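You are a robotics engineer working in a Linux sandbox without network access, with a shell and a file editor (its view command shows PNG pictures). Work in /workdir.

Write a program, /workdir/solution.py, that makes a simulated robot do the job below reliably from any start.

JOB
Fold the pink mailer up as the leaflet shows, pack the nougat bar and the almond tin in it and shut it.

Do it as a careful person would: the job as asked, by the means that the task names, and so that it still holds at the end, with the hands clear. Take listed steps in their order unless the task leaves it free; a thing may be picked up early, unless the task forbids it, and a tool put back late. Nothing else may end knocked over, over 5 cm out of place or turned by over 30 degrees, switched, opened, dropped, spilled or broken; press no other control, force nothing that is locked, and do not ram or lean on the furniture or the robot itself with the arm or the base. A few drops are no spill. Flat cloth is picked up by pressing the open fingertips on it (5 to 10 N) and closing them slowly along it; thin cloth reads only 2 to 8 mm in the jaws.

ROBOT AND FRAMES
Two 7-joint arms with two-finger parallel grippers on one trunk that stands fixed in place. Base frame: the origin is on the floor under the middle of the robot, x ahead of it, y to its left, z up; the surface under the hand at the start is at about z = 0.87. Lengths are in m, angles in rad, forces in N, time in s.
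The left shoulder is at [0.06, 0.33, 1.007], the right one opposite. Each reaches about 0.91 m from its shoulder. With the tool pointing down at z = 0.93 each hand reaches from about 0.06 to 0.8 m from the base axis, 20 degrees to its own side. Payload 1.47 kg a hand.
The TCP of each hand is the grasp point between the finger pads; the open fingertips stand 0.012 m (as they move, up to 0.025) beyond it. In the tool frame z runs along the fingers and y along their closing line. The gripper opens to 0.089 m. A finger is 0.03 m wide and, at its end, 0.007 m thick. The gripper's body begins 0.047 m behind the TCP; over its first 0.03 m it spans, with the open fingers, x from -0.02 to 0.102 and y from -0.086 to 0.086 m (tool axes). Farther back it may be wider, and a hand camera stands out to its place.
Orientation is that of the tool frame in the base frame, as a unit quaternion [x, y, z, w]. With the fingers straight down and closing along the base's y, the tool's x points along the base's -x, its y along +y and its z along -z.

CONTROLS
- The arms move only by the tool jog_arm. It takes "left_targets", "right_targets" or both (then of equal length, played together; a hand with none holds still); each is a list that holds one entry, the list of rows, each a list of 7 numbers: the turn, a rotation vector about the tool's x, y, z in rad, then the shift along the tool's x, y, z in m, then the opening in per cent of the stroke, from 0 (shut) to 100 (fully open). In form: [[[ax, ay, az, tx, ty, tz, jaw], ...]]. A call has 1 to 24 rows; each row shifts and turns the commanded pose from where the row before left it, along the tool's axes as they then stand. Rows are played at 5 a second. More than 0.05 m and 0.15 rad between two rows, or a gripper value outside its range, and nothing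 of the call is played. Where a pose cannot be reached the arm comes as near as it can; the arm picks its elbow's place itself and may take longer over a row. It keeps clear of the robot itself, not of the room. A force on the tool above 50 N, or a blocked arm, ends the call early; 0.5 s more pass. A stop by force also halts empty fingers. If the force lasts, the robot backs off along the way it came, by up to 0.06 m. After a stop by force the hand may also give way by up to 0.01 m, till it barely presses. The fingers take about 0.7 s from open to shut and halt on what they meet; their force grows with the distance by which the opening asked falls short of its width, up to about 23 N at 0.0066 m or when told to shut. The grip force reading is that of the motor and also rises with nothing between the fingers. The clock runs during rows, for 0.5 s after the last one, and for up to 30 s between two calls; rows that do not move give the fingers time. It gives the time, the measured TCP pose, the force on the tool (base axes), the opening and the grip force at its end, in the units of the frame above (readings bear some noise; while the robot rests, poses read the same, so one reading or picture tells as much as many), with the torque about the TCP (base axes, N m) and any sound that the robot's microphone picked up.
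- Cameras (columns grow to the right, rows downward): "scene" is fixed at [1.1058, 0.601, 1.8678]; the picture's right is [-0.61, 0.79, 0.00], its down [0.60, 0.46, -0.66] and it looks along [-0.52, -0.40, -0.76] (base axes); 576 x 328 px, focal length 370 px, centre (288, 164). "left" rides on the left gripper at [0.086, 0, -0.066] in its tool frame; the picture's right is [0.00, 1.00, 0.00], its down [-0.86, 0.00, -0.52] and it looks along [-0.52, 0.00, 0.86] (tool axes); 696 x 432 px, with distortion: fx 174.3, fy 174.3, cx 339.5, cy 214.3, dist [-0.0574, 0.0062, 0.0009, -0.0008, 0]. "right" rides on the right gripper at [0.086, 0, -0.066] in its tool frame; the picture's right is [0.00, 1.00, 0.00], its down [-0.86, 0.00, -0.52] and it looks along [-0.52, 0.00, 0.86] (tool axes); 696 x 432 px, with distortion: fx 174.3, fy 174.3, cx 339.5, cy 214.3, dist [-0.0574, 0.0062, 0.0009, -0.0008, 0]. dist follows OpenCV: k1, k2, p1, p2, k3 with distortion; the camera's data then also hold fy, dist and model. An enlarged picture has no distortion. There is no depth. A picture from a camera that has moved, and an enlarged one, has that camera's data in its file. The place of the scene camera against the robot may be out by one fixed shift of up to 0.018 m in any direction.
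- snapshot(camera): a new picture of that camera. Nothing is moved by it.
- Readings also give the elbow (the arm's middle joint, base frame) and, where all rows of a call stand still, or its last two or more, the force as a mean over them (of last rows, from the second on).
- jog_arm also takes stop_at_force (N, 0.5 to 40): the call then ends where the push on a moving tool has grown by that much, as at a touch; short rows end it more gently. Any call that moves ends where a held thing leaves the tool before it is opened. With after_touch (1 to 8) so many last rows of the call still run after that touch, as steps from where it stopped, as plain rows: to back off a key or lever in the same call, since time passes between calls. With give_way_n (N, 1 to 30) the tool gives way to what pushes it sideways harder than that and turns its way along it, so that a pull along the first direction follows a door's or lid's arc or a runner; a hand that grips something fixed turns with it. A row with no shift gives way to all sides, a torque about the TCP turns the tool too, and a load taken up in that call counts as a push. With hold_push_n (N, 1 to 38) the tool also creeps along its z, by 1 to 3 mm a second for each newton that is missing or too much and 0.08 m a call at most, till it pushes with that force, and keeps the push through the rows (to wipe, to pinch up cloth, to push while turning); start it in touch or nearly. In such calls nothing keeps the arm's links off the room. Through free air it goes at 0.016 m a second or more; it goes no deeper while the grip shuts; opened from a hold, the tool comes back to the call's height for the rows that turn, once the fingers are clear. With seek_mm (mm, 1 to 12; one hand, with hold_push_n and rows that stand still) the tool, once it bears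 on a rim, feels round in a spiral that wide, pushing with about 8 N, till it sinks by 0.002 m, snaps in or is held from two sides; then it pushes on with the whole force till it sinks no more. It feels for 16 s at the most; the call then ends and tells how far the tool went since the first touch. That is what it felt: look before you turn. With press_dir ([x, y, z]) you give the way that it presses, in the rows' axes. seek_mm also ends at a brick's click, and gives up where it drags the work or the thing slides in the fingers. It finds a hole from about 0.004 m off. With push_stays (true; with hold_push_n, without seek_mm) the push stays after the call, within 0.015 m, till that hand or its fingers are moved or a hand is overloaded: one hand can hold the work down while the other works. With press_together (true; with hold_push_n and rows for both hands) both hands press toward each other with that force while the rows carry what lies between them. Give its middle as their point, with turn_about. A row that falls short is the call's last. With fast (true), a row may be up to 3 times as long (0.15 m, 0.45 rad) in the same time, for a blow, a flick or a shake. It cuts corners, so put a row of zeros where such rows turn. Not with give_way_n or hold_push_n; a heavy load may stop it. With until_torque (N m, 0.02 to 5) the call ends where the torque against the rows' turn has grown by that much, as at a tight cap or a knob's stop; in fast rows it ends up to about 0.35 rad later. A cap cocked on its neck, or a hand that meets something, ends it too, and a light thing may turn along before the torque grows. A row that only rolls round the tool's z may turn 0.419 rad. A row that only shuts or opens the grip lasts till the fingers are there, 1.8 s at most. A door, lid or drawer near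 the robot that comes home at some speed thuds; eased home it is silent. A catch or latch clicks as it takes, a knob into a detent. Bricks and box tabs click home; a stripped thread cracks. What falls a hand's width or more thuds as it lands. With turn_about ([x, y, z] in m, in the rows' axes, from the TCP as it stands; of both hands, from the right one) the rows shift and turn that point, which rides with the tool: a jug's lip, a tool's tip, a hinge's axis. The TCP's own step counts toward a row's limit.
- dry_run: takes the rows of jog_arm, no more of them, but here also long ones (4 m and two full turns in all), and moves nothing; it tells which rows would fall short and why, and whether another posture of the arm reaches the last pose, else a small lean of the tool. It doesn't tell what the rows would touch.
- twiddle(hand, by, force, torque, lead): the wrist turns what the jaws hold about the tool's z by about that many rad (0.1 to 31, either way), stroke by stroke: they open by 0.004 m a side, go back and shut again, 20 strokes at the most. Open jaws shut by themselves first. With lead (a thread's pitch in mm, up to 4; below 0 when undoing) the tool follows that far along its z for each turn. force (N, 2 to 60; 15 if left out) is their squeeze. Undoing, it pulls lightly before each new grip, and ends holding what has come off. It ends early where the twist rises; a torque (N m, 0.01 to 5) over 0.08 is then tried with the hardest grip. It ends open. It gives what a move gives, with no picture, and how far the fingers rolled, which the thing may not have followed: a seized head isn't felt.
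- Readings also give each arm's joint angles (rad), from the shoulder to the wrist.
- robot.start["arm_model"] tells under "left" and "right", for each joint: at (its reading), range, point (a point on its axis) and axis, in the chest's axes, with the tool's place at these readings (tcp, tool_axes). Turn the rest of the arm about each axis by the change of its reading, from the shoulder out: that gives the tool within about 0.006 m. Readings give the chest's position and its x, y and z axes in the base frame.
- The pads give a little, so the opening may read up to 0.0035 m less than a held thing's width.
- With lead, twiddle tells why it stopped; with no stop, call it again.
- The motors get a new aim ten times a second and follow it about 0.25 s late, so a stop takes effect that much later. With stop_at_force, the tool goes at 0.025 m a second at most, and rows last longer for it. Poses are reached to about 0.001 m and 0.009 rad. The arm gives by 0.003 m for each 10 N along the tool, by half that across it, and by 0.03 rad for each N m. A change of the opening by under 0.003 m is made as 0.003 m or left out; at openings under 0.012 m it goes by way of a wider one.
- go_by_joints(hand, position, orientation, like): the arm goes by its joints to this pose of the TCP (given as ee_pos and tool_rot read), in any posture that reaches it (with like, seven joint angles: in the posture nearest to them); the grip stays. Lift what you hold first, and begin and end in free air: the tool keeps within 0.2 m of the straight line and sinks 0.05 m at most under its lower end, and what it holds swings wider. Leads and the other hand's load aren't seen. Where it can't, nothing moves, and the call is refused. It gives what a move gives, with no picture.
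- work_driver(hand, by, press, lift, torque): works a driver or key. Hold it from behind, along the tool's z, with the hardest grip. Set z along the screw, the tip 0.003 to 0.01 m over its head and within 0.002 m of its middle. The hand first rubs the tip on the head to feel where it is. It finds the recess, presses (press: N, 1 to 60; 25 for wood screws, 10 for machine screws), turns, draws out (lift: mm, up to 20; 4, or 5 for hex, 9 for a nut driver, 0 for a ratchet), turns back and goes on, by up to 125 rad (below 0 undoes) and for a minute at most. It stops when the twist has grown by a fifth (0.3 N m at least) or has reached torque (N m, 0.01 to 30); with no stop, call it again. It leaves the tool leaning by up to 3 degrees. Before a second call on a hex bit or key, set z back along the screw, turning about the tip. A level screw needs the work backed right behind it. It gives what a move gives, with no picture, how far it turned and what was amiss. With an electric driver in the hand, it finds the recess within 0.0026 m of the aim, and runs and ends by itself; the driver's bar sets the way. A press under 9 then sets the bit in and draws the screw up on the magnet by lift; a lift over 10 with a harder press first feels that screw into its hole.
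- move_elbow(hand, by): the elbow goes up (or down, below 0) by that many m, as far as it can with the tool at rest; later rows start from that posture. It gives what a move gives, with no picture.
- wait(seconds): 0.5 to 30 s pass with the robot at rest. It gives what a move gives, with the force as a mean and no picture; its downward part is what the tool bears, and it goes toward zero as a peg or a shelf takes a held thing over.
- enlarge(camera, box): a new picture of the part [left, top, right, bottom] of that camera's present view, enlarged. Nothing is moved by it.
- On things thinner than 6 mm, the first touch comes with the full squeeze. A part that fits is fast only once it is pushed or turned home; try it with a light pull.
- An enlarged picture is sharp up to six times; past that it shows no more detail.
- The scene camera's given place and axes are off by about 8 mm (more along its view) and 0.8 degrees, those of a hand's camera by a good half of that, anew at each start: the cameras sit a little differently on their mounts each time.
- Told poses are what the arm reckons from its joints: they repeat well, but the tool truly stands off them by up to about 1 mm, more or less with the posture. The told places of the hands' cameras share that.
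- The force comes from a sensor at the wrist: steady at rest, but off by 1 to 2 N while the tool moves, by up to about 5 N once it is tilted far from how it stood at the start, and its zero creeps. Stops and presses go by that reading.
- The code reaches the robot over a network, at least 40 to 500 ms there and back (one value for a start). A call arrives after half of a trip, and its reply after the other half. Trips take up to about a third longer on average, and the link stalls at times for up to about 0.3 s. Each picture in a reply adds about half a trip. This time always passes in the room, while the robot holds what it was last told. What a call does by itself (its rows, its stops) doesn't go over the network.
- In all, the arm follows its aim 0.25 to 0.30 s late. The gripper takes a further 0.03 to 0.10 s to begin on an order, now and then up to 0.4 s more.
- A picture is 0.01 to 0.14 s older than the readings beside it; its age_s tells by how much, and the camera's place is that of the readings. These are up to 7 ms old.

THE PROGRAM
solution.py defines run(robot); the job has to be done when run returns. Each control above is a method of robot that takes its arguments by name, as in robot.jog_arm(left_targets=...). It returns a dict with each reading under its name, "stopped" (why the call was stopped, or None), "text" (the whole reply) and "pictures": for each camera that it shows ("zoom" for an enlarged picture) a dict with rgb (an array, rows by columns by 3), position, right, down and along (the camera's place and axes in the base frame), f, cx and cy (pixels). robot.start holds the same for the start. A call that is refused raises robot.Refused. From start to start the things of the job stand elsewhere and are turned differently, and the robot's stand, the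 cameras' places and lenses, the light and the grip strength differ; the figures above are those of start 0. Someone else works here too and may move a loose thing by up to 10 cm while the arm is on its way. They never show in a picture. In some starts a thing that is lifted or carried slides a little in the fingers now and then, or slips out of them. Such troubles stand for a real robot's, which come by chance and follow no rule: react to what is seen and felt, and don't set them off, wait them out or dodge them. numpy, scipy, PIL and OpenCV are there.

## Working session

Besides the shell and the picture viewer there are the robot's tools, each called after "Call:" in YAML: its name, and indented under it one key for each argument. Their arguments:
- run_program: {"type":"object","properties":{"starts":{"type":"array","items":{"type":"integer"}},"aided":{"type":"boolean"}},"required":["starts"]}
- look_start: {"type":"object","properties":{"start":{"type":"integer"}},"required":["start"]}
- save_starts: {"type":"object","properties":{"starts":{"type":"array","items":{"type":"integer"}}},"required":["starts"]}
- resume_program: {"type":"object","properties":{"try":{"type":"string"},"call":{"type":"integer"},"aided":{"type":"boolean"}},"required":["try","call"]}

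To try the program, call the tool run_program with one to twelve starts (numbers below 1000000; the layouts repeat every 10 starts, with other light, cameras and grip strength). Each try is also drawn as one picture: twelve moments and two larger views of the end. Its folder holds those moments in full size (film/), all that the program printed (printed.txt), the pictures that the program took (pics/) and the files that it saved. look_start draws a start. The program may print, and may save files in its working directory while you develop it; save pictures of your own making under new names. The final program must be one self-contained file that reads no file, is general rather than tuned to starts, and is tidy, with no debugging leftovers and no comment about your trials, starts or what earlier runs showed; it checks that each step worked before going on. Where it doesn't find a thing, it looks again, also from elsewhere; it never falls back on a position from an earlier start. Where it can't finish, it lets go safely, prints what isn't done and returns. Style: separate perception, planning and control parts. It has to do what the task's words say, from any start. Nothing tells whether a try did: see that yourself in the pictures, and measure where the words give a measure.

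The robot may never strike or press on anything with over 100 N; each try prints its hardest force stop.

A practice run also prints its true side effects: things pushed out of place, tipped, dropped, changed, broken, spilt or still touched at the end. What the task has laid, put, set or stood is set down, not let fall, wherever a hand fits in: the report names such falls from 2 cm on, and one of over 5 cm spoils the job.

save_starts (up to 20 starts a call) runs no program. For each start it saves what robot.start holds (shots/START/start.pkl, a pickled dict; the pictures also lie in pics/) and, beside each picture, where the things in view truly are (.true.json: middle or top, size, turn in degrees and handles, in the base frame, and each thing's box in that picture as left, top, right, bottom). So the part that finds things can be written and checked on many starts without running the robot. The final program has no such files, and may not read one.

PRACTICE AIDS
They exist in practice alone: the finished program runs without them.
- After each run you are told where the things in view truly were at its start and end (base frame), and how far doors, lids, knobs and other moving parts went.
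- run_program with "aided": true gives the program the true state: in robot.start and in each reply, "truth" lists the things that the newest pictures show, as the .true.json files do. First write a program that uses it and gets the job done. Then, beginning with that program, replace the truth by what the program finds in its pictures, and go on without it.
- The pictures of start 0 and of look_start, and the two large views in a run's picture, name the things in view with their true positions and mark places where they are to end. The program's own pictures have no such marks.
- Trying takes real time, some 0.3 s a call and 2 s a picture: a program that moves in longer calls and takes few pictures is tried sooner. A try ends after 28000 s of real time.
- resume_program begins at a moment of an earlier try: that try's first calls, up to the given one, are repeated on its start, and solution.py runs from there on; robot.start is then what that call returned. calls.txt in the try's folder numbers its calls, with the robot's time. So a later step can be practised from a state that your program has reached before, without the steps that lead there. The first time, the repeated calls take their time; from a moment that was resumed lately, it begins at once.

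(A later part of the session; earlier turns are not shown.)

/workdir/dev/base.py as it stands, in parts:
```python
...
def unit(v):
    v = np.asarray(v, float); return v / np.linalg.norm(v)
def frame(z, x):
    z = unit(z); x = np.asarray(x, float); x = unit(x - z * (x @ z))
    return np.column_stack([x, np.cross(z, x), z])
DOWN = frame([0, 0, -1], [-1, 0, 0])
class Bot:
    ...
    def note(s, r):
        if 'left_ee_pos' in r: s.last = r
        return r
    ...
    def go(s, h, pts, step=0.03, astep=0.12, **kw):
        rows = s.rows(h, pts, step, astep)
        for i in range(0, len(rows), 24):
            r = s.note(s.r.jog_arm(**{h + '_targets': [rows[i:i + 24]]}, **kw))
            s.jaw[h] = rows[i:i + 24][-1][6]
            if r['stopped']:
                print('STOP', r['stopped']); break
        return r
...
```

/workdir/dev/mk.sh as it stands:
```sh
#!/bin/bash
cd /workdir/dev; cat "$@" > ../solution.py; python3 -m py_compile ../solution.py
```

View /tmp/g.png

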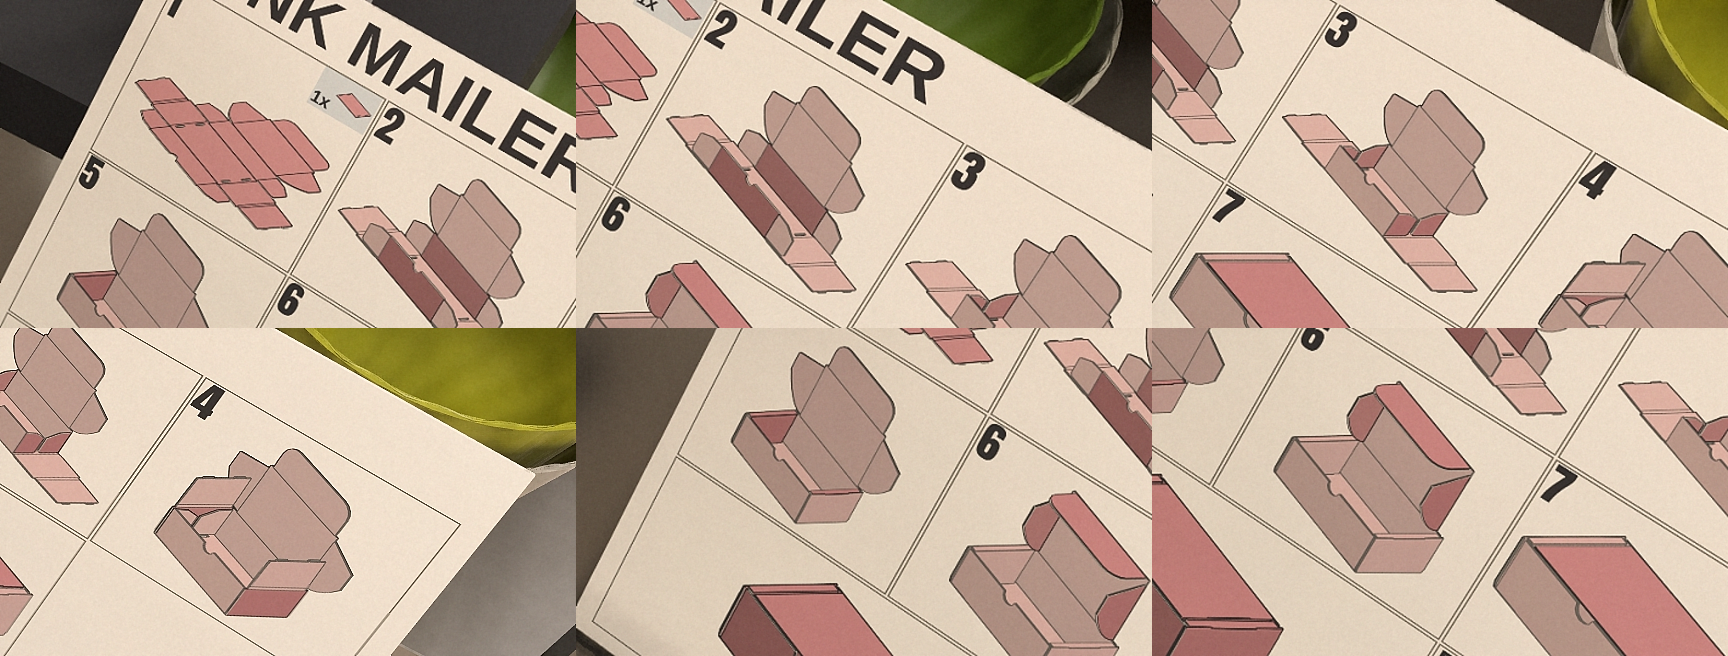

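View /workdir/runs/003_start0/pics/005_zoom.png

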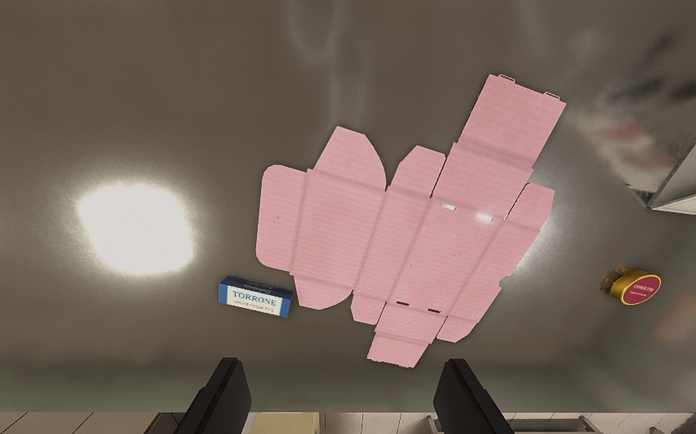

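```bash
cd /workdir; cat > /tmp/geo.py <<'EOF'
import json, glob, numpy as np, collections
np.set_printoptions(precision=1, suppress=True)
acc=collections.defaultdict(list)
lay={}
for s in range(20):
    for c in ('scene','left','right'):
        for x in json.load(open(f'shots/{s}/pics/000_{c}.true.json'))['things']:
            lay.setdefault(s%10,{})[x['name']]=x
for s,d in sorted(lay.items()):
    m=d['pink mailer']; c=np.array(m['centre'][:2]); a=np.radians(m['yaw'])
    # refine yaw from long baselines
    if 'pink mailer lid' in d:
        ks=[k for k in ('pink mailer lid','pink mailer tuck flap') if k in d]
        v=np.array(d[ks[-1]]['centre'][:2])-c; a=np.arctan2(v[1],v[0])-np.pi/2
    print(s, np.degrees(a), m['yaw'])
    R=np.array([[np.cos(a),-np.sin(a)],[np.sin(a),np.cos(a)]])
    for k,x in d.items():
        if not k.startswith('pink'): continue
        for f in ('centre','pivot','top'):
            if f in x: acc[k,f].append(R.T@(np.array(x[f][:2])-c)*1000)
        if 'handles' in x: acc[k,'h'].append(R.T@(np.array(x['handles'][0][:2])-c)*1000)
for k,v in sorted(acc.items()): print(k,len(v),np.mean(v,0),np.std(v,0))
print(lay[1]['pink mailer left inner wall']); print(lay[1]['pink mailer front wall']); print(lay[1]['pink mailer left wall top'])
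EOF
python3 /tmp/geo.py
```

```text
0 -194.47029410006587 165.0
1 9.169438985221715 9.0
2 -49.0 -49.0
3 67.53480234742015 68.0
4 -197.6597764737999 162.0
5 -205.86635679409454 154.0
6 42.48312434306047 42.0
7 -4.0 -4.0
8 55.26270689839422 55.0
9 48.62546468323801 49.0
('pink mailer', 'centre') 10 [0. 0.] [0. 0.]
('pink mailer back wall', 'centre') 9 [ 0.  88.2] [0.4 0.3]
('pink mailer back wall', 'pivot') 9 [-0.  56.4] [0.4 0.4]
('pink mailer front wall', 'centre') 4 [  0.2 -88. ] [0.5 0.2]
('pink mailer front wall', 'pivot') 4 [ -0.1 -56.7] [0.6 0.3]
('pink mailer inside', 'top') 10 [-0.   3.8] [0.4 0.4]
('pink mailer left back ear', 'centre') 9 [-110.    86.6] [0.4 0.3]
('pink mailer left back ear', 'h') 9 [-129.2   82.9] [0.5 0.5]
('pink mailer left back ear', 'pivot') 9 [-84.8  88.6] [0.4 0.3]
('pink mailer left front ear', 'centre') 5 [-110.1  -86.8] [0.5 0.6]
('pink mailer left front ear', 'h') 5 [-129.7  -82.7] [0.4 0.5]
('pink mailer left front ear', 'pivot') 5 [-85.  -88.7] [0.4 0.7]
('pink mailer left inner wall', 'centre') 5 [-189.3    0.1] [0.4 0.9]
('pink mailer left inner wall', 'h') 5 [-212.5   -0. ] [0.5 0.9]
('pink mailer left inner wall', 'pivot') 5 [-158.4   -0.1] [0.2 0.7]
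('pink mailer left lid wing', 'centre') 9 [-100.3  174.6] [0.4 0.4]
('pink mailer left lid wing', 'h') 9 [-123.   186.3] [0.4 0.3]
('pink mailer left lid wing', 'pivot') 9 [-77.2 172.6] [0.5 0.4]
('pink mailer left outer wall', 'centre') 7 [-119.9   -0.2] [0.3 0.6]
('pink mailer left outer wall', 'pivot') 7 [-88.3   0.1] [0.4 0.5]
('pink mailer left wall top', 'centre') 6 [-154.9    0.1] [0.7 0.6]
('pink mailer left wall top', 'pivot') 6 [-151.1    0. ] [0.4 0.8]
('pink mailer lid', 'centre') 8 [ -0.2 174.3] [0.3 0.5]
('pink mailer lid', 'pivot') 8 [ -0.  119.2] [0.3 0.3]
('pink mailer right back ear', 'centre') 7 [110.   86.5] [0.3 0.3]
('pink mailer right back ear', 'h') 7 [129.5  82.7] [0.3 0.5]
('pink mailer right back ear', 'pivot') 7 [85.  88.6] [0.4 0.6]
('pink mailer right front ear', 'centre') 4 [110.  -86.9] [0.5 0.4]
('pink mailer right front ear', 'h') 4 [129.4 -83.1] [0.6 0.2]
('pink mailer right front ear', 'pivot') 4 [ 85.2 -89.1] [0.5 0.4]
('pink mailer right inner wall', 'centre') 3 [189.1  -0.3] [0.2 0.4]
('pink mailer right inner wall', 'h') 3 [212.1  -0.4] [0.2 0.6]
('pink mailer right inner wall', 'pivot') 3 [158.2  -0.2] [0.2 0.2]
('pink mailer right lid wing', 'centre') 7 [100.3 174.7] [0.4 0.3]
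('pink mailer right lid wing', 'h') 7 [122.9 186. ] [0.5 0.3]
('pink mailer right lid wing', 'pivot') 7 [ 77.1 172.7] [0.2 0.2]
('pink mailer right outer wall', 'centre') 5 [120.3  -0.3] [0.5 0.5]
('pink mailer right outer wall', 'pivot') 5 [88.7 -0.3] [0.5 0.4]
('pink mailer right wall top', 'centre') 4 [155.2  -0.2] [0.4 0.3]
('pink mailer right wall top', 'pivot') 4 [151.2  -0.1] [0.3 0.2]
('pink mailer tuck flap', 'centre') 8 [  0.  257.1] [0.  0.6]
('pink mailer tuck flap', 'h') 8 [ -0.2 277. ] [0.3 0.3]
('pink mailer tuck flap', 'pivot') 8 [ -0.2 228.9] [0.2 0.5]
{'name': 'pink mailer left inner wall', 'centre': [0.338, 0.0, 0.871], 'handles': [[0.315, -0.004, 0.871]], 'moves': 'turns', 'axis': [-0.16, 0.99, 0.0], 'pivot': [0.368, 0.005, 0.871], 'now': -0.0, 'shut_open': [90.0, 0.0], 'box': [364, 117, 427, 165]}
{'name': 'pink mailer front wall', 'centre': [0.539, -0.056, 0.871], 'moves': 'turns', 'axis': [-0.99, -0.16, 0.0], 'pivot': [0.534, -0.025, 0.871], 'now': -0.0, 'shut_open': [90.0, 0.0], 'box': [338, 200, 373, 263]}
{'name': 'pink mailer left wall top', 'centre': [0.372, 0.006, 0.871], 'moves': 'turns', 'axis': [-0.16, 0.99, 0.0], 'pivot': [0.375, 0.006, 0.871], 'now': -0.0, 'shut_open': [90.0, 0.0], 'box': [367, 155, 426, 169]}
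```

```bash
cd /workdir/dev; cat > kin.py <<'EOF'

def rotv(w):
    t = np.linalg.norm(w)
    if t < 1e-12: return np.eye(3)
    k = np.asarray(w) / t
    K = np.array([[0, -k[2], k[1]], [k[2], 0, -k[0]], [-k[1], k[0], 0]])
    return np.eye(3) + np.sin(t) * K + (1 - np.cos(t)) * K @ K
def logR(R):
    return Rot.from_matrix(R).as_rotvec()

class Kin:
    def __init__(s, start, h):
        m = start['arm_model'][h]
        c = np.array(start['chest position']); A = np.array(start['chest axes']).T
        s.q0 = np.array(m['at']); s.lim = np.array(m['range'])
        s.pt = np.array(m['point']) @ A.T + c
        s.ax = np.array([unit(a) for a in np.array(m['axis']) @ A.T])
        s.p0 = A @ np.array(m['tcp']) + c
        s.R0 = Rot.from_matrix(A @ np.array(m['tool_axes']).T).as_matrix()
    def fk(s, q, full=False):
        R = np.eye(3); t = np.zeros(3); P = []; A = []
        for i in range(7):
            P.append(R @ s.pt[i] + t); A.append(R @ s.ax[i])
            Q = rotv(s.ax[i] * (q[i] - s.q0[i]))
            t = R @ (s.pt[i] - Q @ s.pt[i]) + t; R = R @ Q
        p = R @ s.p0 + t
        if full: return p, R @ s.R0, np.array(P), np.array(A)
        return p, R @ s.R0
    def ik(s, p, R, q, it=60, pull=None):
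        q = np.array(q, float)
        for k in range(it):
            pp, RR, P, A = s.fk(q, True)
            e = np.r_[p - pp, 0.3 * logR(R @ RR.T)]
            J = np.vstack([np.cross(A, pp - P).T, 0.3 * A.T])
            Ji = J.T @ np.linalg.inv(J @ J.T + 1e-4 * np.eye(6))
            dq = Ji @ e
            if pull is not None and k < it - 10:
                dq += (np.eye(7) - Ji @ J) @ (0.2 * (pull - q))
            elif np.linalg.norm(e) < 1e-4: break
            m = np.abs(dq).max()
            q = np.clip(q + dq * min(1, 0.3 / max(m, 1e-9)), s.lim[:, 0] + 0.02, s.lim[:, 1] - 0.02)
        pp, RR = s.fk(q)
        return q, np.linalg.norm(np.r_[p - pp, 0.3 * logR(R @ RR.T)])
EOF
cat > /tmp/t.py <<'EOF'
import pickle
exec(open('/workdir/dev/base.py').read()); exec(open('/workdir/dev/kin.py').read())
st=pickle.load(open('/workdir/shots/0/start.pkl','rb'))
for h in ('left','right'):
    k=Kin(st,h)
    p,R,P,A=k.fk(np.zeros(7),True)
    print(h,p,'\n',R,'\n',P,'\n',A, k.lim)
print(k.fk([1.03, 1.031, -2.101, 0.89, 1.393, 2.29, 3.063]))
for s in range(20):
    st=pickle.load(open(f'/workdir/shots/{s}/start.pkl','rb'))
    print(s,st['left_joint angles'],st['right_joint angles'],st['left_tool_rot'],st['right_tool_rot'])
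EOF
python3 /tmp/t.py
```

```text
left [-0.0412  0.3299  1.8893] 
 [[-1.      0.0001 -0.0002]
 [-0.0001 -1.     -0.    ]
 [-0.0002 -0.      1.    ]] 
 [[ 0.06    0.3299  1.007 ]
 [ 0.06    0.3299  1.007 ]
 [ 0.06    0.3299  1.3   ]
 [ 0.1125  0.3299  1.3   ]
 [ 0.035   0.3299  1.6425]
 [ 0.035   0.3299  1.6425]
 [-0.0411  0.3299  1.7395]] 
 [[ 0.      0.     -1.    ]
 [-0.0001  1.      0.    ]
 [ 0.      0.     -1.    ]
 [-0.0001  1.     -0.    ]
 [ 0.      0.     -1.    ]
 [-0.0001  1.      0.    ]
 [ 0.0002  0.     -1.    ]] [[-3.0543  3.0543]
 [-2.0246  2.0595]
 [-3.0543  3.0543]
 [-0.0524  3.1591]
 [-3.0543  3.0543]
 [-1.6581  3.1067]
 [-3.0543  3.0543]]
right [-0.041  -0.33    1.8893] 
 [[-1.  0. -0.]
 [-0. -1.  0.]
 [-0.  0.  1.]] 
 [[ 0.06   -0.3301  1.007 ]
 [ 0.06   -0.3301  1.007 ]
 [ 0.0601 -0.3301  1.3   ]
 [ 0.1125 -0.3301  1.2999]
 [ 0.0349 -0.3301  1.6425]
 [ 0.0349 -0.3301  1.6425]
 [-0.041  -0.3301  1.7395]] 
 [[ 0.      0.      1.    ]
 [-0.0001  1.      0.    ]
 [ 0.     -0.      1.    ]
 [ 0.      1.     -0.    ]
 [-0.      0.0001  1.    ]
 [ 0.      1.     -0.    ]
 [-0.      0.      1.    ]] [[-3.0543  3.0543]
 [-2.0246  2.0595]
 [-3.0543  3.0543]
 [-0.0524  3.1591]
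 [-3.0543  3.0543]
 [-1.6581  3.1067]
 [-3.0543  3.0543]]
(array([ 0.5508, -0.0994,  1.1698]), array([[-1.    ,  0.0011,  0.0019],
       [ 0.0011,  1.    , -0.0068],
       [-0.0019, -0.0068, -1.    ]]))
0 [-0.749, -0.175, -0.093, 1.567, -0.016, 1.747, 2.3] [-0.37, 0.229, -0.344, 1.19, 0.077, 1.735, 2.449] [0.0, 1.0, 0.0, 0.0] [0.0, 1.0, 0.0, 0.0]
1 [-0.592, -0.241, -0.216, 1.798, -0.049, 1.581, 2.339] [0.717, -0.187, -0.065, 1.609, -0.012, 1.719, -2.489] [0.001, 1.0, -0.001, 0.001] [0.0, 1.0, 0.0, 0.0]
2 [-0.709, -0.232, 0.065, 1.768, 0.016, 1.6, 2.494] [-0.408, -0.244, -0.38, 1.745, -0.089, 1.623, 2.358] [0.001, 1.0, 0.001, 0.002] [0.0, 1.0, 0.0, 0.0]
3 [1.08, -0.312, -0.386, 1.637, -0.119, 1.796, -2.457] [1.213, -0.585, -0.459, 1.815, -0.257, 1.854, -2.393] [0.001, 1.0, 0.001, -0.001] [0.0, 1.0, 0.0, 0.0]
4 [-0.569, -0.164, -0.354, 1.501, -0.058, 1.794, 2.206] [0.639, -0.01, 0.105, 1.407, 0.0, 1.744, -2.398] [0.002, 1.0, 0.0, 0.0] [0.0, 1.0, 0.0, 0.0]
5 [-0.576, -0.243, -0.213, 1.805, -0.051, 1.574, 2.358] [0.794, -0.234, -0.138, 1.695, -0.033, 1.676, -2.485] [0.001, 1.0, 0.0, 0.0] [0.0, 1.0, 0.0, 0.001]
6 [1.154, -0.476, -0.443, 1.909, -0.199, 1.665, -2.407] [1.105, -0.888, -0.541, 2.047, -0.433, 1.878, -2.539] [0.0, 1.0, 0.0, 0.0] [-0.001, 1.0, -0.001, 0.0]
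7 [-0.642, 0.154, -0.176, 1.436, 0.026, 1.553, 2.325] [-0.599, 0.136, -0.115, 1.545, 0.014, 1.463, 2.428] [0.0, 1.0, 0.0, 0.0] [0.0, 1.0, 0.0, 0.0]
8 [0.942, -0.264, -0.281, 1.599, -0.073, 1.796, -2.487] [-0.543, -0.201, -0.222, 1.634, -0.045, 1.702, 2.375] [0.0, 1.0, 0.0, 0.0] [-0.001, 1.0, -0.001, 0.0]
9 [-0.688, -0.208, -0.185, 1.67, -0.038, 1.677, 2.269] [-0.88, -0.253, 0.239, 1.833, 0.059, 1.55, 2.496] [0.001, 1.0, 0.0, -0.001] [0.001, 1.0, -0.002, 0.002]
10 [1.164, -0.508, -0.436, 1.747, -0.216, 1.855, -2.426] [0.764, -0.201, -0.12, 1.562, -0.024, 1.777, -2.501] [0.0, 1.0, 0.0, 0.0] [-0.001, 1.0, 0.0, 0.001]
11 [1.286, -0.641, -0.48, 1.799, -0.298, 1.911, -2.353] [0.831, -0.251, -0.162, 1.843, -0.038, 1.548, -2.468] [-0.001, 1.0, 0.0, 0.001] [0.0, 1.0, 0.0, -0.001]
12 [1.08, -0.29, -0.386, 1.606, -0.11, 1.803, -2.457] [-0.768, -0.248, -0.084, 1.857, -0.021, 1.531, 2.293] [0.0, 1.0, 0.0, 0.0] [0.0, 1.0, 0.0, 0.0]
13 [0.997, -0.302, -0.323, 1.658, -0.096, 1.77, -2.47] [1.168, -0.503, -0.452, 1.902, -0.211, 1.698, -2.405] [-0.001, 1.0, 0.0, -0.001] [-0.001, 1.0, 0.0, -0.002]
14 [-0.878, -0.173, -0.093, 1.559, -0.016, 1.754, 2.169] [-1.201, -0.281, 0.56, 1.773, 0.148, 1.609, 2.489] [0.0, 1.0, 0.0, 0.0] [0.0, 1.0, 0.001, -0.001]
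15 [-0.763, -0.248, -0.056, 1.855, -0.014, 1.534, 2.323] [-0.466, 0.19, -0.243, 1.3, 0.047, 1.656, 2.442] [0.0, 1.0, 0.0, 0.0] [0.001, 1.0, 0.001, 0.0]
16 [0.913, -0.244, -0.251, 1.597, -0.063, 1.78, -2.484] [0.824, -0.459, -0.63, 2.012, -0.265, 1.511, -2.88] [-0.001, 1.0, 0.0, 0.001] [0.0, 1.0, 0.0, 0.0]
17 [-0.819, -0.216, 0.017, 1.716, 0.003, 1.644, 2.34] [1.049, -0.335, -0.361, 1.723, -0.119, 1.733, -2.456] [0.0, 1.0, -0.001, 0.0] [0.0, 1.0, 0.0, 0.0]
18 [0.799, -0.295, -0.176, 1.66, -0.054, 1.772, -2.525] [-0.49, -0.213, -0.265, 1.67, -0.056, 1.677, 2.386] [0.002, 1.0, 0.0, 0.002] [0.0, 1.0, 0.001, -0.001]
19 [1.442, -0.759, -0.726, 1.957, -0.485, 1.777, -2.379] [-1.004, -0.216, 0.342, 1.663, 0.073, 1.684, 2.482] [0.0, 1.0, 0.0, 0.0] [0.0, 1.0, 0.0, 0.0]
```

```bash
cd /workdir/dev; cat >> kin.py <<'EOF'
    def solve(s, p, R, yawq=None):
        best = None
        sh = s.pt[0]; az = np.arctan2(p[1] - sh[1], p[0] - sh[0]) * np.sign(s.ax[0][2])
        pull = np.array([az, 0.2, 0, 1.3, 0, 1.6, 0])
        for j5 in (0, -1.2, 1.2):
            for j7 in (0, -2, 2):
                q = pull.copy(); q[4] = j5; q[6] = j7
                pl = pull.copy(); 
                q, e = s.ik(p, R, q, 50, pl)
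                if e > 1e-3: continue
                c = np.sum(((q - pull) * [1, .5, 1, .3, .7, .5, .4]) ** 2)
                if best is None or c < best[0]: best = (c, q)
        return None if best is None else best[1]

def goj(b, h, p, R):
    k = Kin(b.r.start if 'arm_model' in b.r.start else b.start0, h)
    q = k.solve(np.array(p, float), R)
    kw = {} if q is None else dict(like=[float(v) for v in q])
    r = b.note(b.r.go_by_joints(hand=h, position=[float(v) for v in p], orientation=[float(v) for v in Rot.from_matrix(R).as_quat()], **kw))
    print('goj', h, q, r[h + '_joint angles'], r['stopped'])
    return r
CAMP = np.array([0.086, 0, -0.066]); CAMR = np.array([[0, 1, 0], [-0.857, 0, -0.5154], [-0.5154, 0, 0.857]]).T
def cam_pose(pos, along, down):
    al = unit(along); dn = unit(np.array(down) - al * (np.array(down) @ al))
    C = np.column_stack([np.cross(dn, al), dn, al])
    R = Rot.from_matrix(C @ CAMR.T).as_matrix()
    return np.array(pos) - R @ CAMP, R
EOF
cat > e2.py <<'EOF'
def run(robot):
    b = Bot(robot)
    for pos in ([0.58, -0.02, 1.2], [0.50, 0.08, 1.08], [0.70, 0.05, 1.08], [0.55, -0.12, 1.08]):
        goj(b, 'right', *cam_pose(pos, [0, 0, -1], [-1, -0.3, 0]))
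        robot.wait(seconds=0.5)
        robot.enlarge(camera='right', box=[130, 30, 550, 330] if pos[2] > 1.1 else [200, 110, 480, 310])
    robot.snapshot(camera='right')
    goj(b, 'right', *cam_pose([0.55, -0.2, 1.13], [0, 1, 0], [0, 0, -1]))
    b.go('left', [([0.33, 0.6, 1.25], None, None)])
    goj(b, 'left', [0.5, 0.15, 1.25], frame([0, 0, -1], [0, 1, 0]))
    for xd in ([0, 1, 0], [1, 0, 0]):
        goj(b, 'left', [0.55, 0.1, 1.08], frame([0, 0, -1], xd))
        for jaw in (100, 50, 0):
            b.go('left', [(None, None, jaw)])
            r = b.note(robot.wait(seconds=1))
            print(r['left_ee_pos'], r['left_tool_rot'], r['left_opening'])
            robot.enlarge(camera='right', box=[240, 140, 440, 275])
        robot.enlarge(camera='right', box=[140, 20, 540, 300])
EOF
./mk.sh base.py kin.py e2.py
```

```text
(no output)
```

Call:
run_program:
  starts: [0]

```text
start 0: the program crashed; ended at 14 s after 14 calls; force stops 0; side effects: none; picture: runs/004_start0/film.png
truly, at the start (base frame, m): pink mailer middle [0.603, 0.062, 0.871], turned 165.0 degrees; nougat bar middle [0.662, -0.239, 0.879], turned 75.0 degrees; pink mailer inside top [0.602, 0.059, 0.873], turned 165.0 degrees; almond tin middle [0.64, 0.388, 0.88], turned 77.0 degrees; mailer leaflet middle [0.446, 0.559, 1.003], turned 84.0 degrees
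truly, at the end (base frame, m): pink mailer middle [0.603, 0.062, 0.871], turned 165.0 degrees; nougat bar middle [0.662, -0.239, 0.879], turned 75.0 degrees; pink mailer inside top [0.602, 0.059, 0.873], turned 165.0 degrees; almond tin middle [0.64, 0.388, 0.88], turned 77.0 degrees; pink mailer lid middle [0.56, -0.106, 0.871], turned to 0.0 degrees (shut 90.0, open 0.0); pink mailer tuck flap middle [0.539, -0.186, 0.871], turned to 0.0 degrees (shut 90.0, open 0.0); pink mailer right lid wing middle [0.462, -0.082, 0.871], turned to 0.0 degrees (shut 90.0, open 0.0); pink mailer back wall middle [0.581, -0.023, 0.871], turned to -0.0 degrees (shut 90.0, open 0.0); pink mailer right back ear middle [0.475, 0.006, 0.871], turned to -0.0 degrees (shut 90.0, open 0.0); pink mailer left lid wing middle [0.657, -0.132, 0.871], turned to 0.0 degrees (shut 90.0, open 0.0); pink mailer left back ear middle [0.688, -0.049, 0.871], turned to 0.0 degrees (shut 90.0, open 0.0); pink mailer right outer wall middle [0.487, 0.093, 0.871], turned to 0.0 degrees (shut 90.0, open 0.0); pink mailer right wall top middle [0.453, 0.101, 0.871], turned to -0.0 degrees (shut 90.0, open 0.0); pink mailer right inner wall middle [0.42, 0.11, 0.871], turned to -0.0 degrees (shut 90.0, open 0.0); pink mailer left outer wall middle [0.72, 0.032, 0.871], turned to 0.0 degrees (shut 90.0, open 0.0); mailer leaflet middle [0.446, 0.559, 1.003], turned 84.0 degrees
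truly, parts that move: pink mailer back wall turns from 90 (shut) to 0 (open) degrees: -0 at the start, -0 to -0 on the way, -0 at the end; pink mailer right back ear turns from 90 (shut) to 0 (open) degrees: -0 at the start, -0 to -0 on the way, -0 at the end; pink mailer lid turns from 90 (shut) to 0 (open) degrees: 0 at the start, 0 to 0 on the way, 0 at the end; pink mailer right lid wing turns from 90 (shut) to 0 (open) degrees: 0 at the start, 0 to 0 on the way, 0 at the end; pink mailer right outer wall turns from 90 (shut) to 0 (open) degrees: 0 at the start, 0 to 0 on the way, 0 at the end; pink mailer left back ear turns from 90 (shut) to 0 (open) degrees: 0 at the start, 0 to 0 on the way, 0 at the end; pink mailer left lid wing turns from 90 (shut) to 0 (open) degrees: 0 at the start, 0 to 0 on the way, 0 at the end; pink mailer tuck flap turns from 90 (shut) to 0 (open) degrees: 0 at the start, 0 to 0 on the way, 0 at the end
goj right [ 0.5546 -0.0791  0.0447  1.9527 -0.224   0.7604  0.4312] [0.538, -0.079, 0.063, 1.951, -0.225, 0.763, 0.435] None
goj right [ 0.8382  0.0449  0.0029  2.1266 -0.531   0.5607  0.9448] [0.637, 0.044, 0.206, 2.128, -0.545, 0.562, 0.955] None
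goj right [ 0.6839  0.4686 -0.1294  1.5883 -0.1679  0.5735  0.4096] [0.675, 0.471, -0.12, 1.583, -0.166, 0.581, 0.403] None
goj right [ 0.3589 -0.2254  0.063   2.4644 -0.1509  0.3687  0.2587] [0.358, -0.227, 0.065, 2.466, -0.152, 0.367, 0.26] None
Traceback (most recent call last):
  File "solution.py", line 124, in run
    goj(b, 'right', *cam_pose([0.55, -0.2, 1.13], [0, 1, 0], [0, 0, -1]))
    ~~~^^^^^^^^^^^^^^^^^^^^^^^^^^^^^^^^^^^^^^^^^^^^^^^^^^^^^^^^^^^^^^^^^^
  File "solution.py", line 108, in goj
    r = b.note(b.r.go_by_joints(hand=h, position=[float(v) for v in p], orientation=[float(v) for v in Rot.from_matrix(R).as_quat()], **kw))
               ~~~~~~~~~~~~~~~~^^^^^^^^^^^^^^^^^^^^^^^^^^^^^^^^^^^^^^^^^^^^^^^^^^^^^^^^^^^^^^^^^^^^^^^^^^^^^^^^^^^^^^^^^^^^^^^^^^^^^^^^^^^^
Refused: it found no way there; nothing moved
```

```bash
cd /workdir; ls runs/004_start0/pics; cat > /workdir/dev/rect.py <<'EOF'
import json, numpy as np, cv2
from PIL import Image
def load(f):
    c=json.load(open(f+'.json')); c['rgb']=np.array(Image.open(f+'.png').convert('RGB')); return c
def proj(c,P):
    d=np.asarray(P,float)-np.array(c['position'])
    x=d@np.array(c['right']); y=d@np.array(c['down']); z=d@np.array(c['along'])
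    x=x/z;y=y/z
    if 'dist' in c:
        k1,k2,p1,p2,k3=c['dist']; r2=x*x+y*y; f=1+k1*r2+k2*r2*r2
        x,y=x*f+2*p1*x*y+p2*(r2+2*x*x), y*f+p1*(r2+2*y*y)+2*p2*x*y
    return np.stack([c['f']*x+c['cx'],c['f']*y+c['cy']],-1)
def rect(c,o,a,xr,yr,z,res):
    X,Y=np.meshgrid(np.arange(xr[0],xr[1],res),np.arange(yr[1],yr[0],-res))
    P=np.stack([o[0]+X*np.cos(a)-Y*np.sin(a),o[1]+X*np.sin(a)+Y*np.cos(a),X*0+z],-1)
    uv=(proj(c,P)-0.5).astype(np.float32)
    return cv2.remap(c['rgb'],uv[...,0],uv[...,1],cv2.INTER_CUBIC)
EOF
cat > /tmp/t.py <<'EOF'
exec(open('/workdir/dev/rect.py').read())
import glob
fs=sorted(glob.glob('/workdir/runs/004_start0/pics/*zoom.png'))
res=1/3000
out=None
ims=[rect(load(f[:-4]),(0.6028,0.062),np.radians(165.4),(-.24,.24),(-.14,.30),0.873,res) for f in fs]
out=ims[0].copy()
for x in range(-240,240,20):
    u=int((x+240)*3); cv2.line(out,(u,0),(u,12),(255,255,0),1); cv2.putText(out,str(x),(u-12,25),0,0.4,(255,255,0))
for y in range(-140,300,20):
    v=int((300-y)*3); cv2.line(out,(0,v),(12,v),(255,255,0),1); cv2.putText(out,str(y),(14,v+4),0,0.4,(255,255,0))
Image.fromarray(out).save('/tmp/g.png')
for i,im in enumerate(ims): Image.fromarray(im).save(f'/tmp/r{i}.png')
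EOF
python3 /tmp/t.py
```

```text
000_left.json
000_left.png
000_right.json
000_right.png
000_scene.json
000_scene.png
003_zoom.json
003_zoom.png
007_zoom.json
007_zoom.png
010_zoom.json
010_zoom.png
014_zoom.json
014_zoom.png
015_right.json
015_right.png
```

View /tmp/g.png

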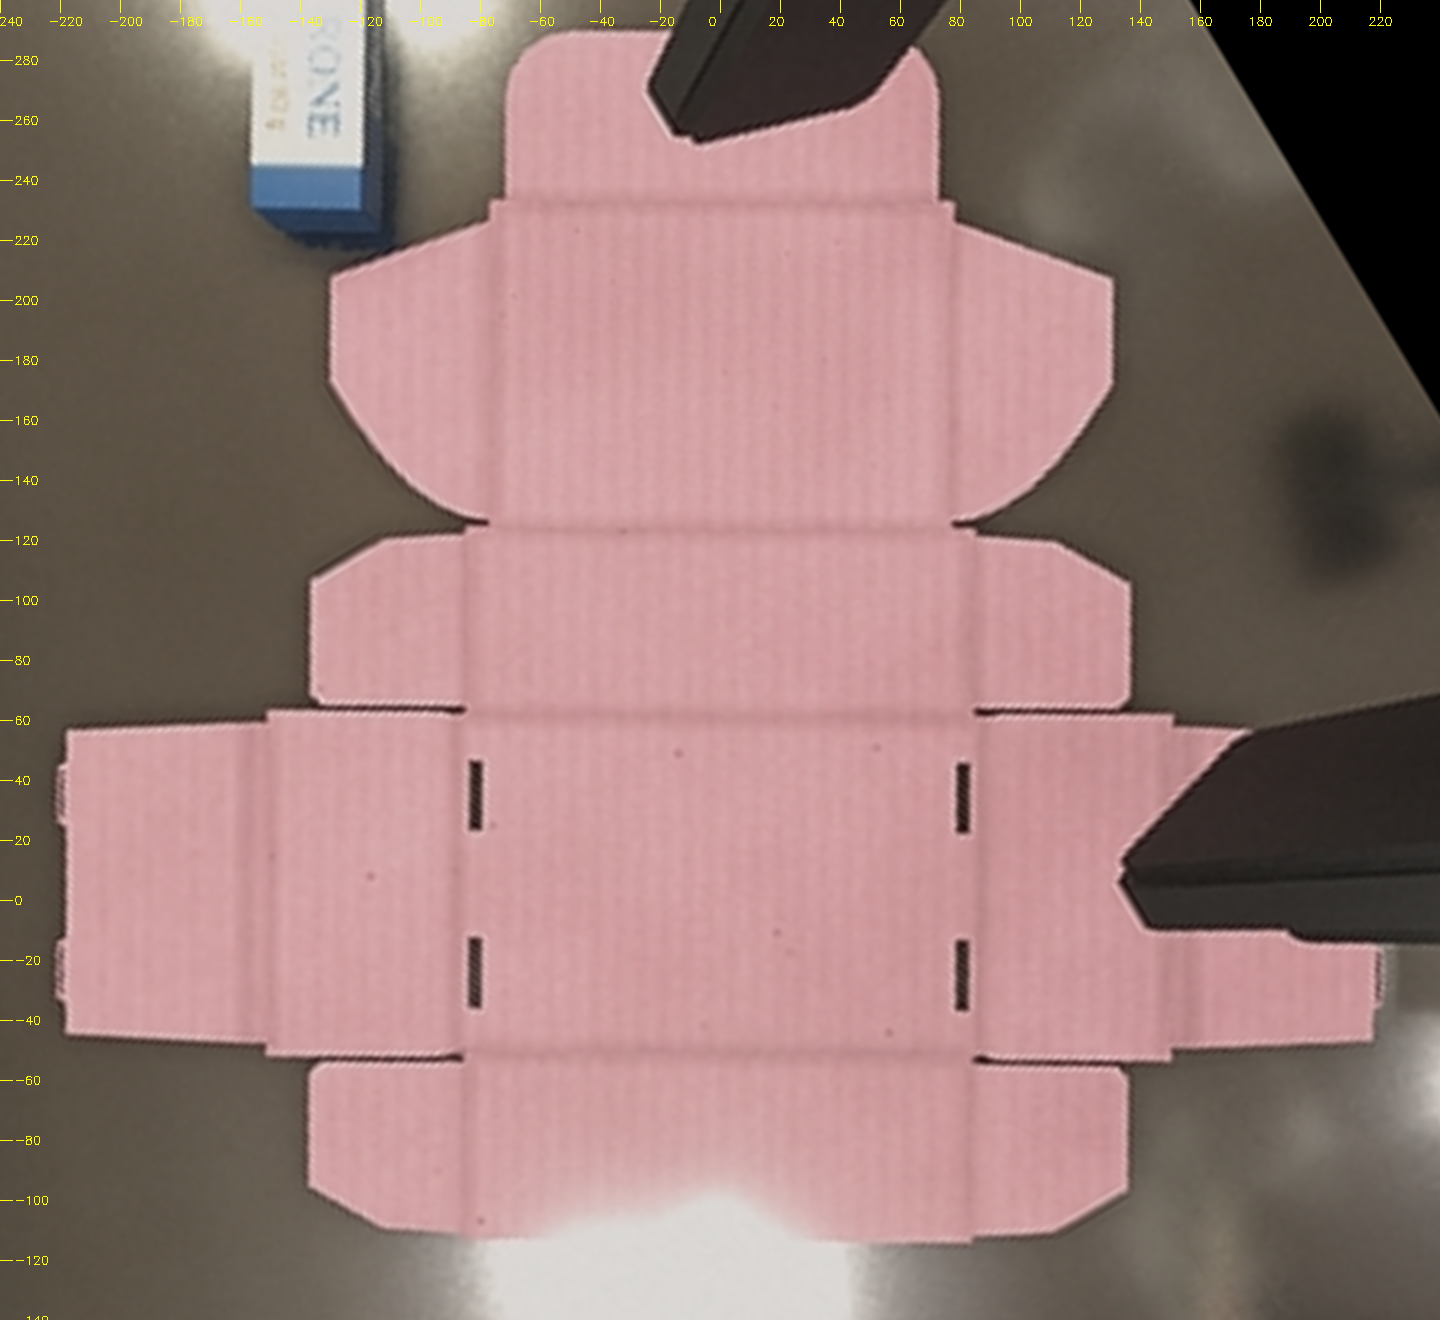

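```bash
cd /workdir/dev; cat > e2.py <<'EOF'
def zoom_at(robot, P, half):
    c = robot.start['pictures']['scene'] if 'scene' in robot.start.get('pictures', {}) else SC[0]
    d = np.array(P) - c['position']; z = d @ c['along']
    u = c['f'] * (d @ c['right']) / z + c['cx']; v = c['f'] * (d @ c['down']) / z + c['cy']
    w = c['f'] * half / z; hh = w * 328 / 576
    return robot.enlarge(camera='scene', box=[int(max(0, u - w)), int(max(0, v - hh)), int(min(576, u + w)), int(min(328, v + hh))])
def run(robot):
    b = Bot(robot)
    c = robot.start['pictures']['scene']
    P = np.array([0.68, 0.2, 1.22]); v = unit(P - c['position'])
    z = unit(np.cross(v, c['down'])); z = z if z[1] < 0 else -z
    z = unit(z - v * (z @ v))
    b.go('left', [([0.33, 0.6, 1.27], None, None)])
    goj(b, 'left', [0.55, 0.3, 1.27], frame([0, 0, -1], [0, 1, 0]))
    for xd in (-v, np.cross(z, v) * np.sign(np.cross(z, v)[2])):
        R = frame(z, xd)
        goj(b, 'left', P, R)
        for jaw in (100, 50, 0):
            b.go('left', [(None, None, jaw)])
            r = b.note(robot.wait(seconds=1))
            print(r['left_ee_pos'], r['left_tool_rot'], r['left_opening'])
            zoom_at(robot, P - z * 0.03, 0.13)
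        zoom_at(robot, P - z * 0.1, 0.28)
EOF
./mk.sh base.py kin.py e2.py
```

```text
(no output)
```

Call:
run_program:
  starts: [0]
  aided: true

```text
start 0: the program crashed; ended at 2 s after 2 calls; force stops 0; side effects: none; picture: runs/005_start0/film.png
truly, at the start (base frame, m): pink mailer middle [0.603, 0.062, 0.871], turned 165.0 degrees; nougat bar middle [0.662, -0.239, 0.879], turned 75.0 degrees; pink mailer inside top [0.602, 0.059, 0.873], turned 165.0 degrees; almond tin middle [0.64, 0.388, 0.88], turned 77.0 degrees; mailer leaflet middle [0.446, 0.559, 1.003], turned 84.0 degrees
truly, at the end (base frame, m): pink mailer middle [0.603, 0.062, 0.871], turned 165.0 degrees; nougat bar middle [0.662, -0.239, 0.879], turned 75.0 degrees; pink mailer inside top [0.602, 0.059, 0.873], turned 165.0 degrees; almond tin middle [0.64, 0.388, 0.88], turned 77.0 degrees; mailer leaflet middle [0.446, 0.559, 1.003], turned 84.0 degrees
Traceback (most recent call last):
  File "solution.py", line 130, in run
    goj(b, 'left', [0.55, 0.3, 1.27], frame([0, 0, -1], [0, 1, 0]))
    ~~~^^^^^^^^^^^^^^^^^^^^^^^^^^^^^^^^^^^^^^^^^^^^^^^^^^^^^^^^^^^^
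  File "solution.py", line 108, in goj
    r = b.note(b.r.go_by_joints(hand=h, position=[float(v) for v in p], orientation=[float(v) for v in Rot.from_matrix(R).as_quat()], **kw))
               ~~~~~~~~~~~~~~~~^^^^^^^^^^^^^^^^^^^^^^^^^^^^^^^^^^^^^^^^^^^^^^^^^^^^^^^^^^^^^^^^^^^^^^^^^^^^^^^^^^^^^^^^^^^^^^^^^^^^^^^^^^^^
Refused: it found no way there; nothing moved
```

```bash
cat > /tmp/t.py <<'EOF'
import pickle
exec(open('/workdir/dev/base.py').read()); exec(open('/workdir/dev/kin.py').read())
st=pickle.load(open('/workdir/shots/0/start.pkl','rb'))
k=Kin(st,'left')
for z in (1.0,1.1,1.2,1.27):
    print(z,k.solve(np.array([0.55,0.3,z]),frame([0,0,-1],[0,1,0])))
print(k.solve(np.array([0.33,0.6,1.27]),DOWN))
k=Kin(st,'right'); p,R=cam_pose([0.55, -0.2, 1.13], [0, 1, 0], [0, 0, -1]); print(p,R,k.solve(p,R))
p,R,P,A=k.fk(k.q0,True); print(P,p)
EOF
python3 /tmp/t.py
```

```text
1.0 [ 0.0949  0.0509 -0.0346  1.8858  0.0018  1.2052  1.6304]
1.1 [ 0.0926  0.0507 -0.0326  1.6003  0.0016  1.4908  1.6306]
1.2 [ 0.1531  0.1749 -0.1118  1.1452  0.02    1.8226  1.6187]
1.27 None
[-0.8823 -0.0868  0.0865  1.2268  0.0082  2.0014  2.3489]
[ 0.55   -0.0991  1.0903] [[ 0.      1.      0.    ]
 [-0.5154 -0.      0.857 ]
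 [ 0.857  -0.      0.5154]] [-0.0554  0.4644  0.0358  2.0531  1.8808  2.0028 -2.442 ]
[[ 0.06   -0.3301  1.007 ]
 [ 0.06   -0.3301  1.007 ]
 [ 0.122  -0.3542  1.2924]
 [ 0.1604 -0.3881  1.2811]
 [ 0.4145 -0.5913  1.4134]
 [ 0.4145 -0.5913  1.4134]
 [ 0.4729 -0.6398  1.3164]] [ 0.4729 -0.6399  1.1666]
```

```bash
cd /workdir/dev; cat > /tmp/t.py <<'EOF'
import pickle
exec(open('/workdir/dev/base.py').read()); exec(open('/workdir/dev/kin.py').read())
st=pickle.load(open('/workdir/shots/0/start.pkl','rb'))
k=Kin(st,'left')
c = st['pictures']['scene']
P = np.array([0.68, 0.1, 1.2]); v = unit(P - c['position'])
z = np.array([0.5,-1,0]); z = unit(z - v * (z @ v)); print(z)
for xd in (-v, np.cross(z, v), -np.cross(z, v)):
    print(xd,k.solve(P,frame(z,xd)))
EOF
python3 /tmp/t.py
sed -i 's/P = np.array(\[0.68, 0.2, 1.22\])/P = np.array([0.68, 0.1, 1.2])/; s/    z = unit(np.cross(v, c\[.down.\])).*/    z = np.array([0.5, -1, 0])/; s/\[0.33, 0.6, 1.27\]/[0.33, 0.55, 1.24]/; s/\[0.55, 0.3, 1.27\]/[0.45, 0.2, 1.22]/' e2.py; ./mk.sh base.py kin.py e2.py
```

```text
[ 0.5951 -0.7774  0.2038]
[0.4544 0.5346 0.7126] [ 0.2545  0.124  -0.1125  1.9317  2.217   1.0241 -1.5674]
[ 0.6629  0.3315 -0.6713] [ 0.2071  0.1234 -0.0623  1.9311  2.2142  1.0195  0.0005]
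[-0.6629 -0.3315  0.6713] [-0.1021  0.5508  0.1765  1.6505 -1.0112 -1.1207 -0.1077]
```

Call:
run_program:
  starts: [0]
  aided: true

```text
start 0: the program ran to its end; ended at 33 s after 24 calls; force stops 0; side effects: none; picture: runs/006_start0/film.png
truly, at the start (base frame, m): pink mailer middle [0.603, 0.062, 0.871], turned 165.0 degrees; nougat bar middle [0.662, -0.239, 0.879], turned 75.0 degrees; pink mailer inside top [0.602, 0.059, 0.873], turned 165.0 degrees; almond tin middle [0.64, 0.388, 0.88], turned 77.0 degrees; mailer leaflet middle [0.446, 0.559, 1.003], turned 84.0 degrees
truly, at the end (base frame, m): pink mailer middle [0.603, 0.062, 0.871], turned 165.0 degrees; nougat bar middle [0.662, -0.239, 0.879], turned 75.0 degrees; pink mailer inside top [0.602, 0.059, 0.873], turned 165.0 degrees; almond tin middle [0.64, 0.388, 0.88], turned 77.0 degrees; pink mailer left front ear middle [0.732, 0.119, 0.871], turned to 0.0 degrees (shut 90.0, open 0.0); pink mailer front wall middle [0.625, 0.147, 0.871], turned to -0.0 degrees (shut 90.0, open 0.0); pink mailer left outer wall middle [0.72, 0.032, 0.871], turned to 0.0 degrees (shut 90.0, open 0.0); pink mailer left wall top middle [0.753, 0.024, 0.871], turned to -0.0 degrees (shut 90.0, open 0.0); pink mailer left inner wall middle [0.786, 0.015, 0.871], turned to -0.0 degrees (shut 90.0, open 0.0); pink mailer left back ear middle [0.688, -0.049, 0.871], turned to 0.0 degrees (shut 90.0, open 0.0); pink mailer back wall middle [0.581, -0.023, 0.871], turned to -0.0 degrees (shut 90.0, open 0.0); pink mailer right front ear middle [0.519, 0.174, 0.871], turned to 0.0 degrees (shut 90.0, open 0.0); pink mailer right outer wall middle [0.487, 0.093, 0.871], turned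 to 0.0 degrees (shut 90.0, open 0.0); pink mailer right back ear middle [0.475, 0.006, 0.871], turned to -0.0 degrees (shut 90.0, open 0.0); pink mailer right wall top middle [0.453, 0.101, 0.871], turned to -0.0 degrees (shut 90.0, open 0.0); pink mailer left lid wing middle [0.657, -0.132, 0.871], turned to 0.0 degrees (shut 90.0, open 0.0)
truly, parts that move: pink mailer right front ear turns from 90 (shut) to 0 (open) degrees: 0 at the start, 0 to 0 on the way, 0 at the end; pink mailer right inner wall turns from 90 (shut) to 0 (open) degrees: -0 at the start, -0 to -0 on the way, -0 at the end; pink mailer right wall top turns from 90 (shut) to 0 (open) degrees: -0 at the start, -0 to -0 on the way, -0 at the end; pink mailer right outer wall turns from 90 (shut) to 0 (open) degrees: 0 at the start, 0 to 0 on the way, 0 at the end; pink mailer front wall turns from 90 (shut) to 0 (open) degrees: -0 at the start, -0 to -0 on the way, -0 at the end; pink mailer right back ear turns from 90 (shut) to 0 (open) degrees: -0 at the start, -0 to -0 on the way, -0 at the end; pink mailer back wall turns from 90 (shut) to 0 (open) degrees: -0 at the start, -0 to -0 on the way, -0 at the end; pink mailer right lid wing turns from 90 (shut) to 0 (open) degrees: 0 at the start, 0 to 0 on the way, 0 at the end
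goj left [ 0.2414 -0.0966  0.0725  1.4067  0.0072  1.8315  1.8861] [0.197, -0.098, 0.113, 1.407, 0.01, 1.831, 1.885] None
goj left [ 0.2545  0.124  -0.1125  1.9317  2.217   1.0241 -1.5674] [0.152, 0.122, -0.002, 1.932, 2.213, 1.012, -1.574] None
[0.6799, 0.0998, 1.1999] [0.629, -0.051, 0.519, 0.576] 0.0889
[0.6799, 0.0999, 1.1999] [0.629, -0.051, 0.52, 0.576] 0.0445
[0.6799, 0.0999, 1.1999] [0.629, -0.051, 0.52, 0.576] 0.0
goj left [-0.1021  0.5508  0.1765  1.6505 -1.0112 -1.1207 -0.1077] [2.101, -0.822, -1.499, 1.836, 1.901, 0.367, 2.744] None
[0.6804, 0.1006, 1.2] [0.408, -0.481, 0.775, 0.04] 0.0885
[0.6804, 0.1006, 1.2] [0.407, -0.482, 0.775, 0.04] 0.0449
[0.6804, 0.1006, 1.2] [0.407, -0.482, 0.775, 0.04] 0.0
```

```bash
cd /workdir; cat > /tmp/t.py <<'EOF'
exec(open('/workdir/dev/rect.py').read())
from scipy.spatial.transform import Rotation as Rot
import glob
fs=sorted(glob.glob('/workdir/runs/006_start0/pics/*zoom.png'))
def rt(c,p,R,ax,ar,zr,res):
    A,Z=np.meshgrid(np.arange(ar[0],ar[1],res),np.arange(zr[0],zr[1],res))
    P=p+A[...,None]*R[:,ax]+Z[...,None]*R[:,2]
    uv=(proj(c,P)-0.5).astype(np.float32)
    im=cv2.remap(c['rgb'],uv[...,0],uv[...,1],cv2.INTER_CUBIC)
    im=(255*(im/255.)**0.6).astype(np.uint8)
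    for a in np.arange(-0.2,0.2,0.02):
        u=int((a-ar[0])/res); cv2.line(im,(u,0),(u,im.shape[0]),(255,255,0) if abs(a)>1e-6 else (255,0,0),1)
    for a in np.arange(-0.4,0.2,0.02):
        v=int((a-zr[0])/res); cv2.line(im,(0,v),(im.shape[1],v),(255,255,0) if abs(a)>1e-6 else (255,0,0),1)
    return im
p=np.array([0.68,0.1,1.2])
R1=Rot.from_quat([0.629, -0.051, 0.52, 0.576]).as_matrix(); R2=Rot.from_quat([0.407, -0.482, 0.775, 0.04]).as_matrix()
a=[rt(load(fs[i][:-4]),p,R1,1,(-.1,.1),(-.12,.04),0.0004) for i in (0,1,2)]
b=[rt(load(fs[i][:-4]),p,R2,0,(-.06,.14),(-.12,.04),0.0004) for i in (4,5,6)]
Image.fromarray(np.vstack([np.hstack(a),np.hstack(b)])).save('/tmp/g.png')
Image.fromarray(np.hstack([rt(load(fs[3][:-4]),p,R1,1,(-.16,.16),(-.34,.04),0.0007),rt(load(fs[7][:-4]),p,R2,0,(-.16,.16),(-.34,.04),0.0007)])).save('/tmp/h.png')
EOF
python3 /tmp/t.py
```

```text
(no output)
```

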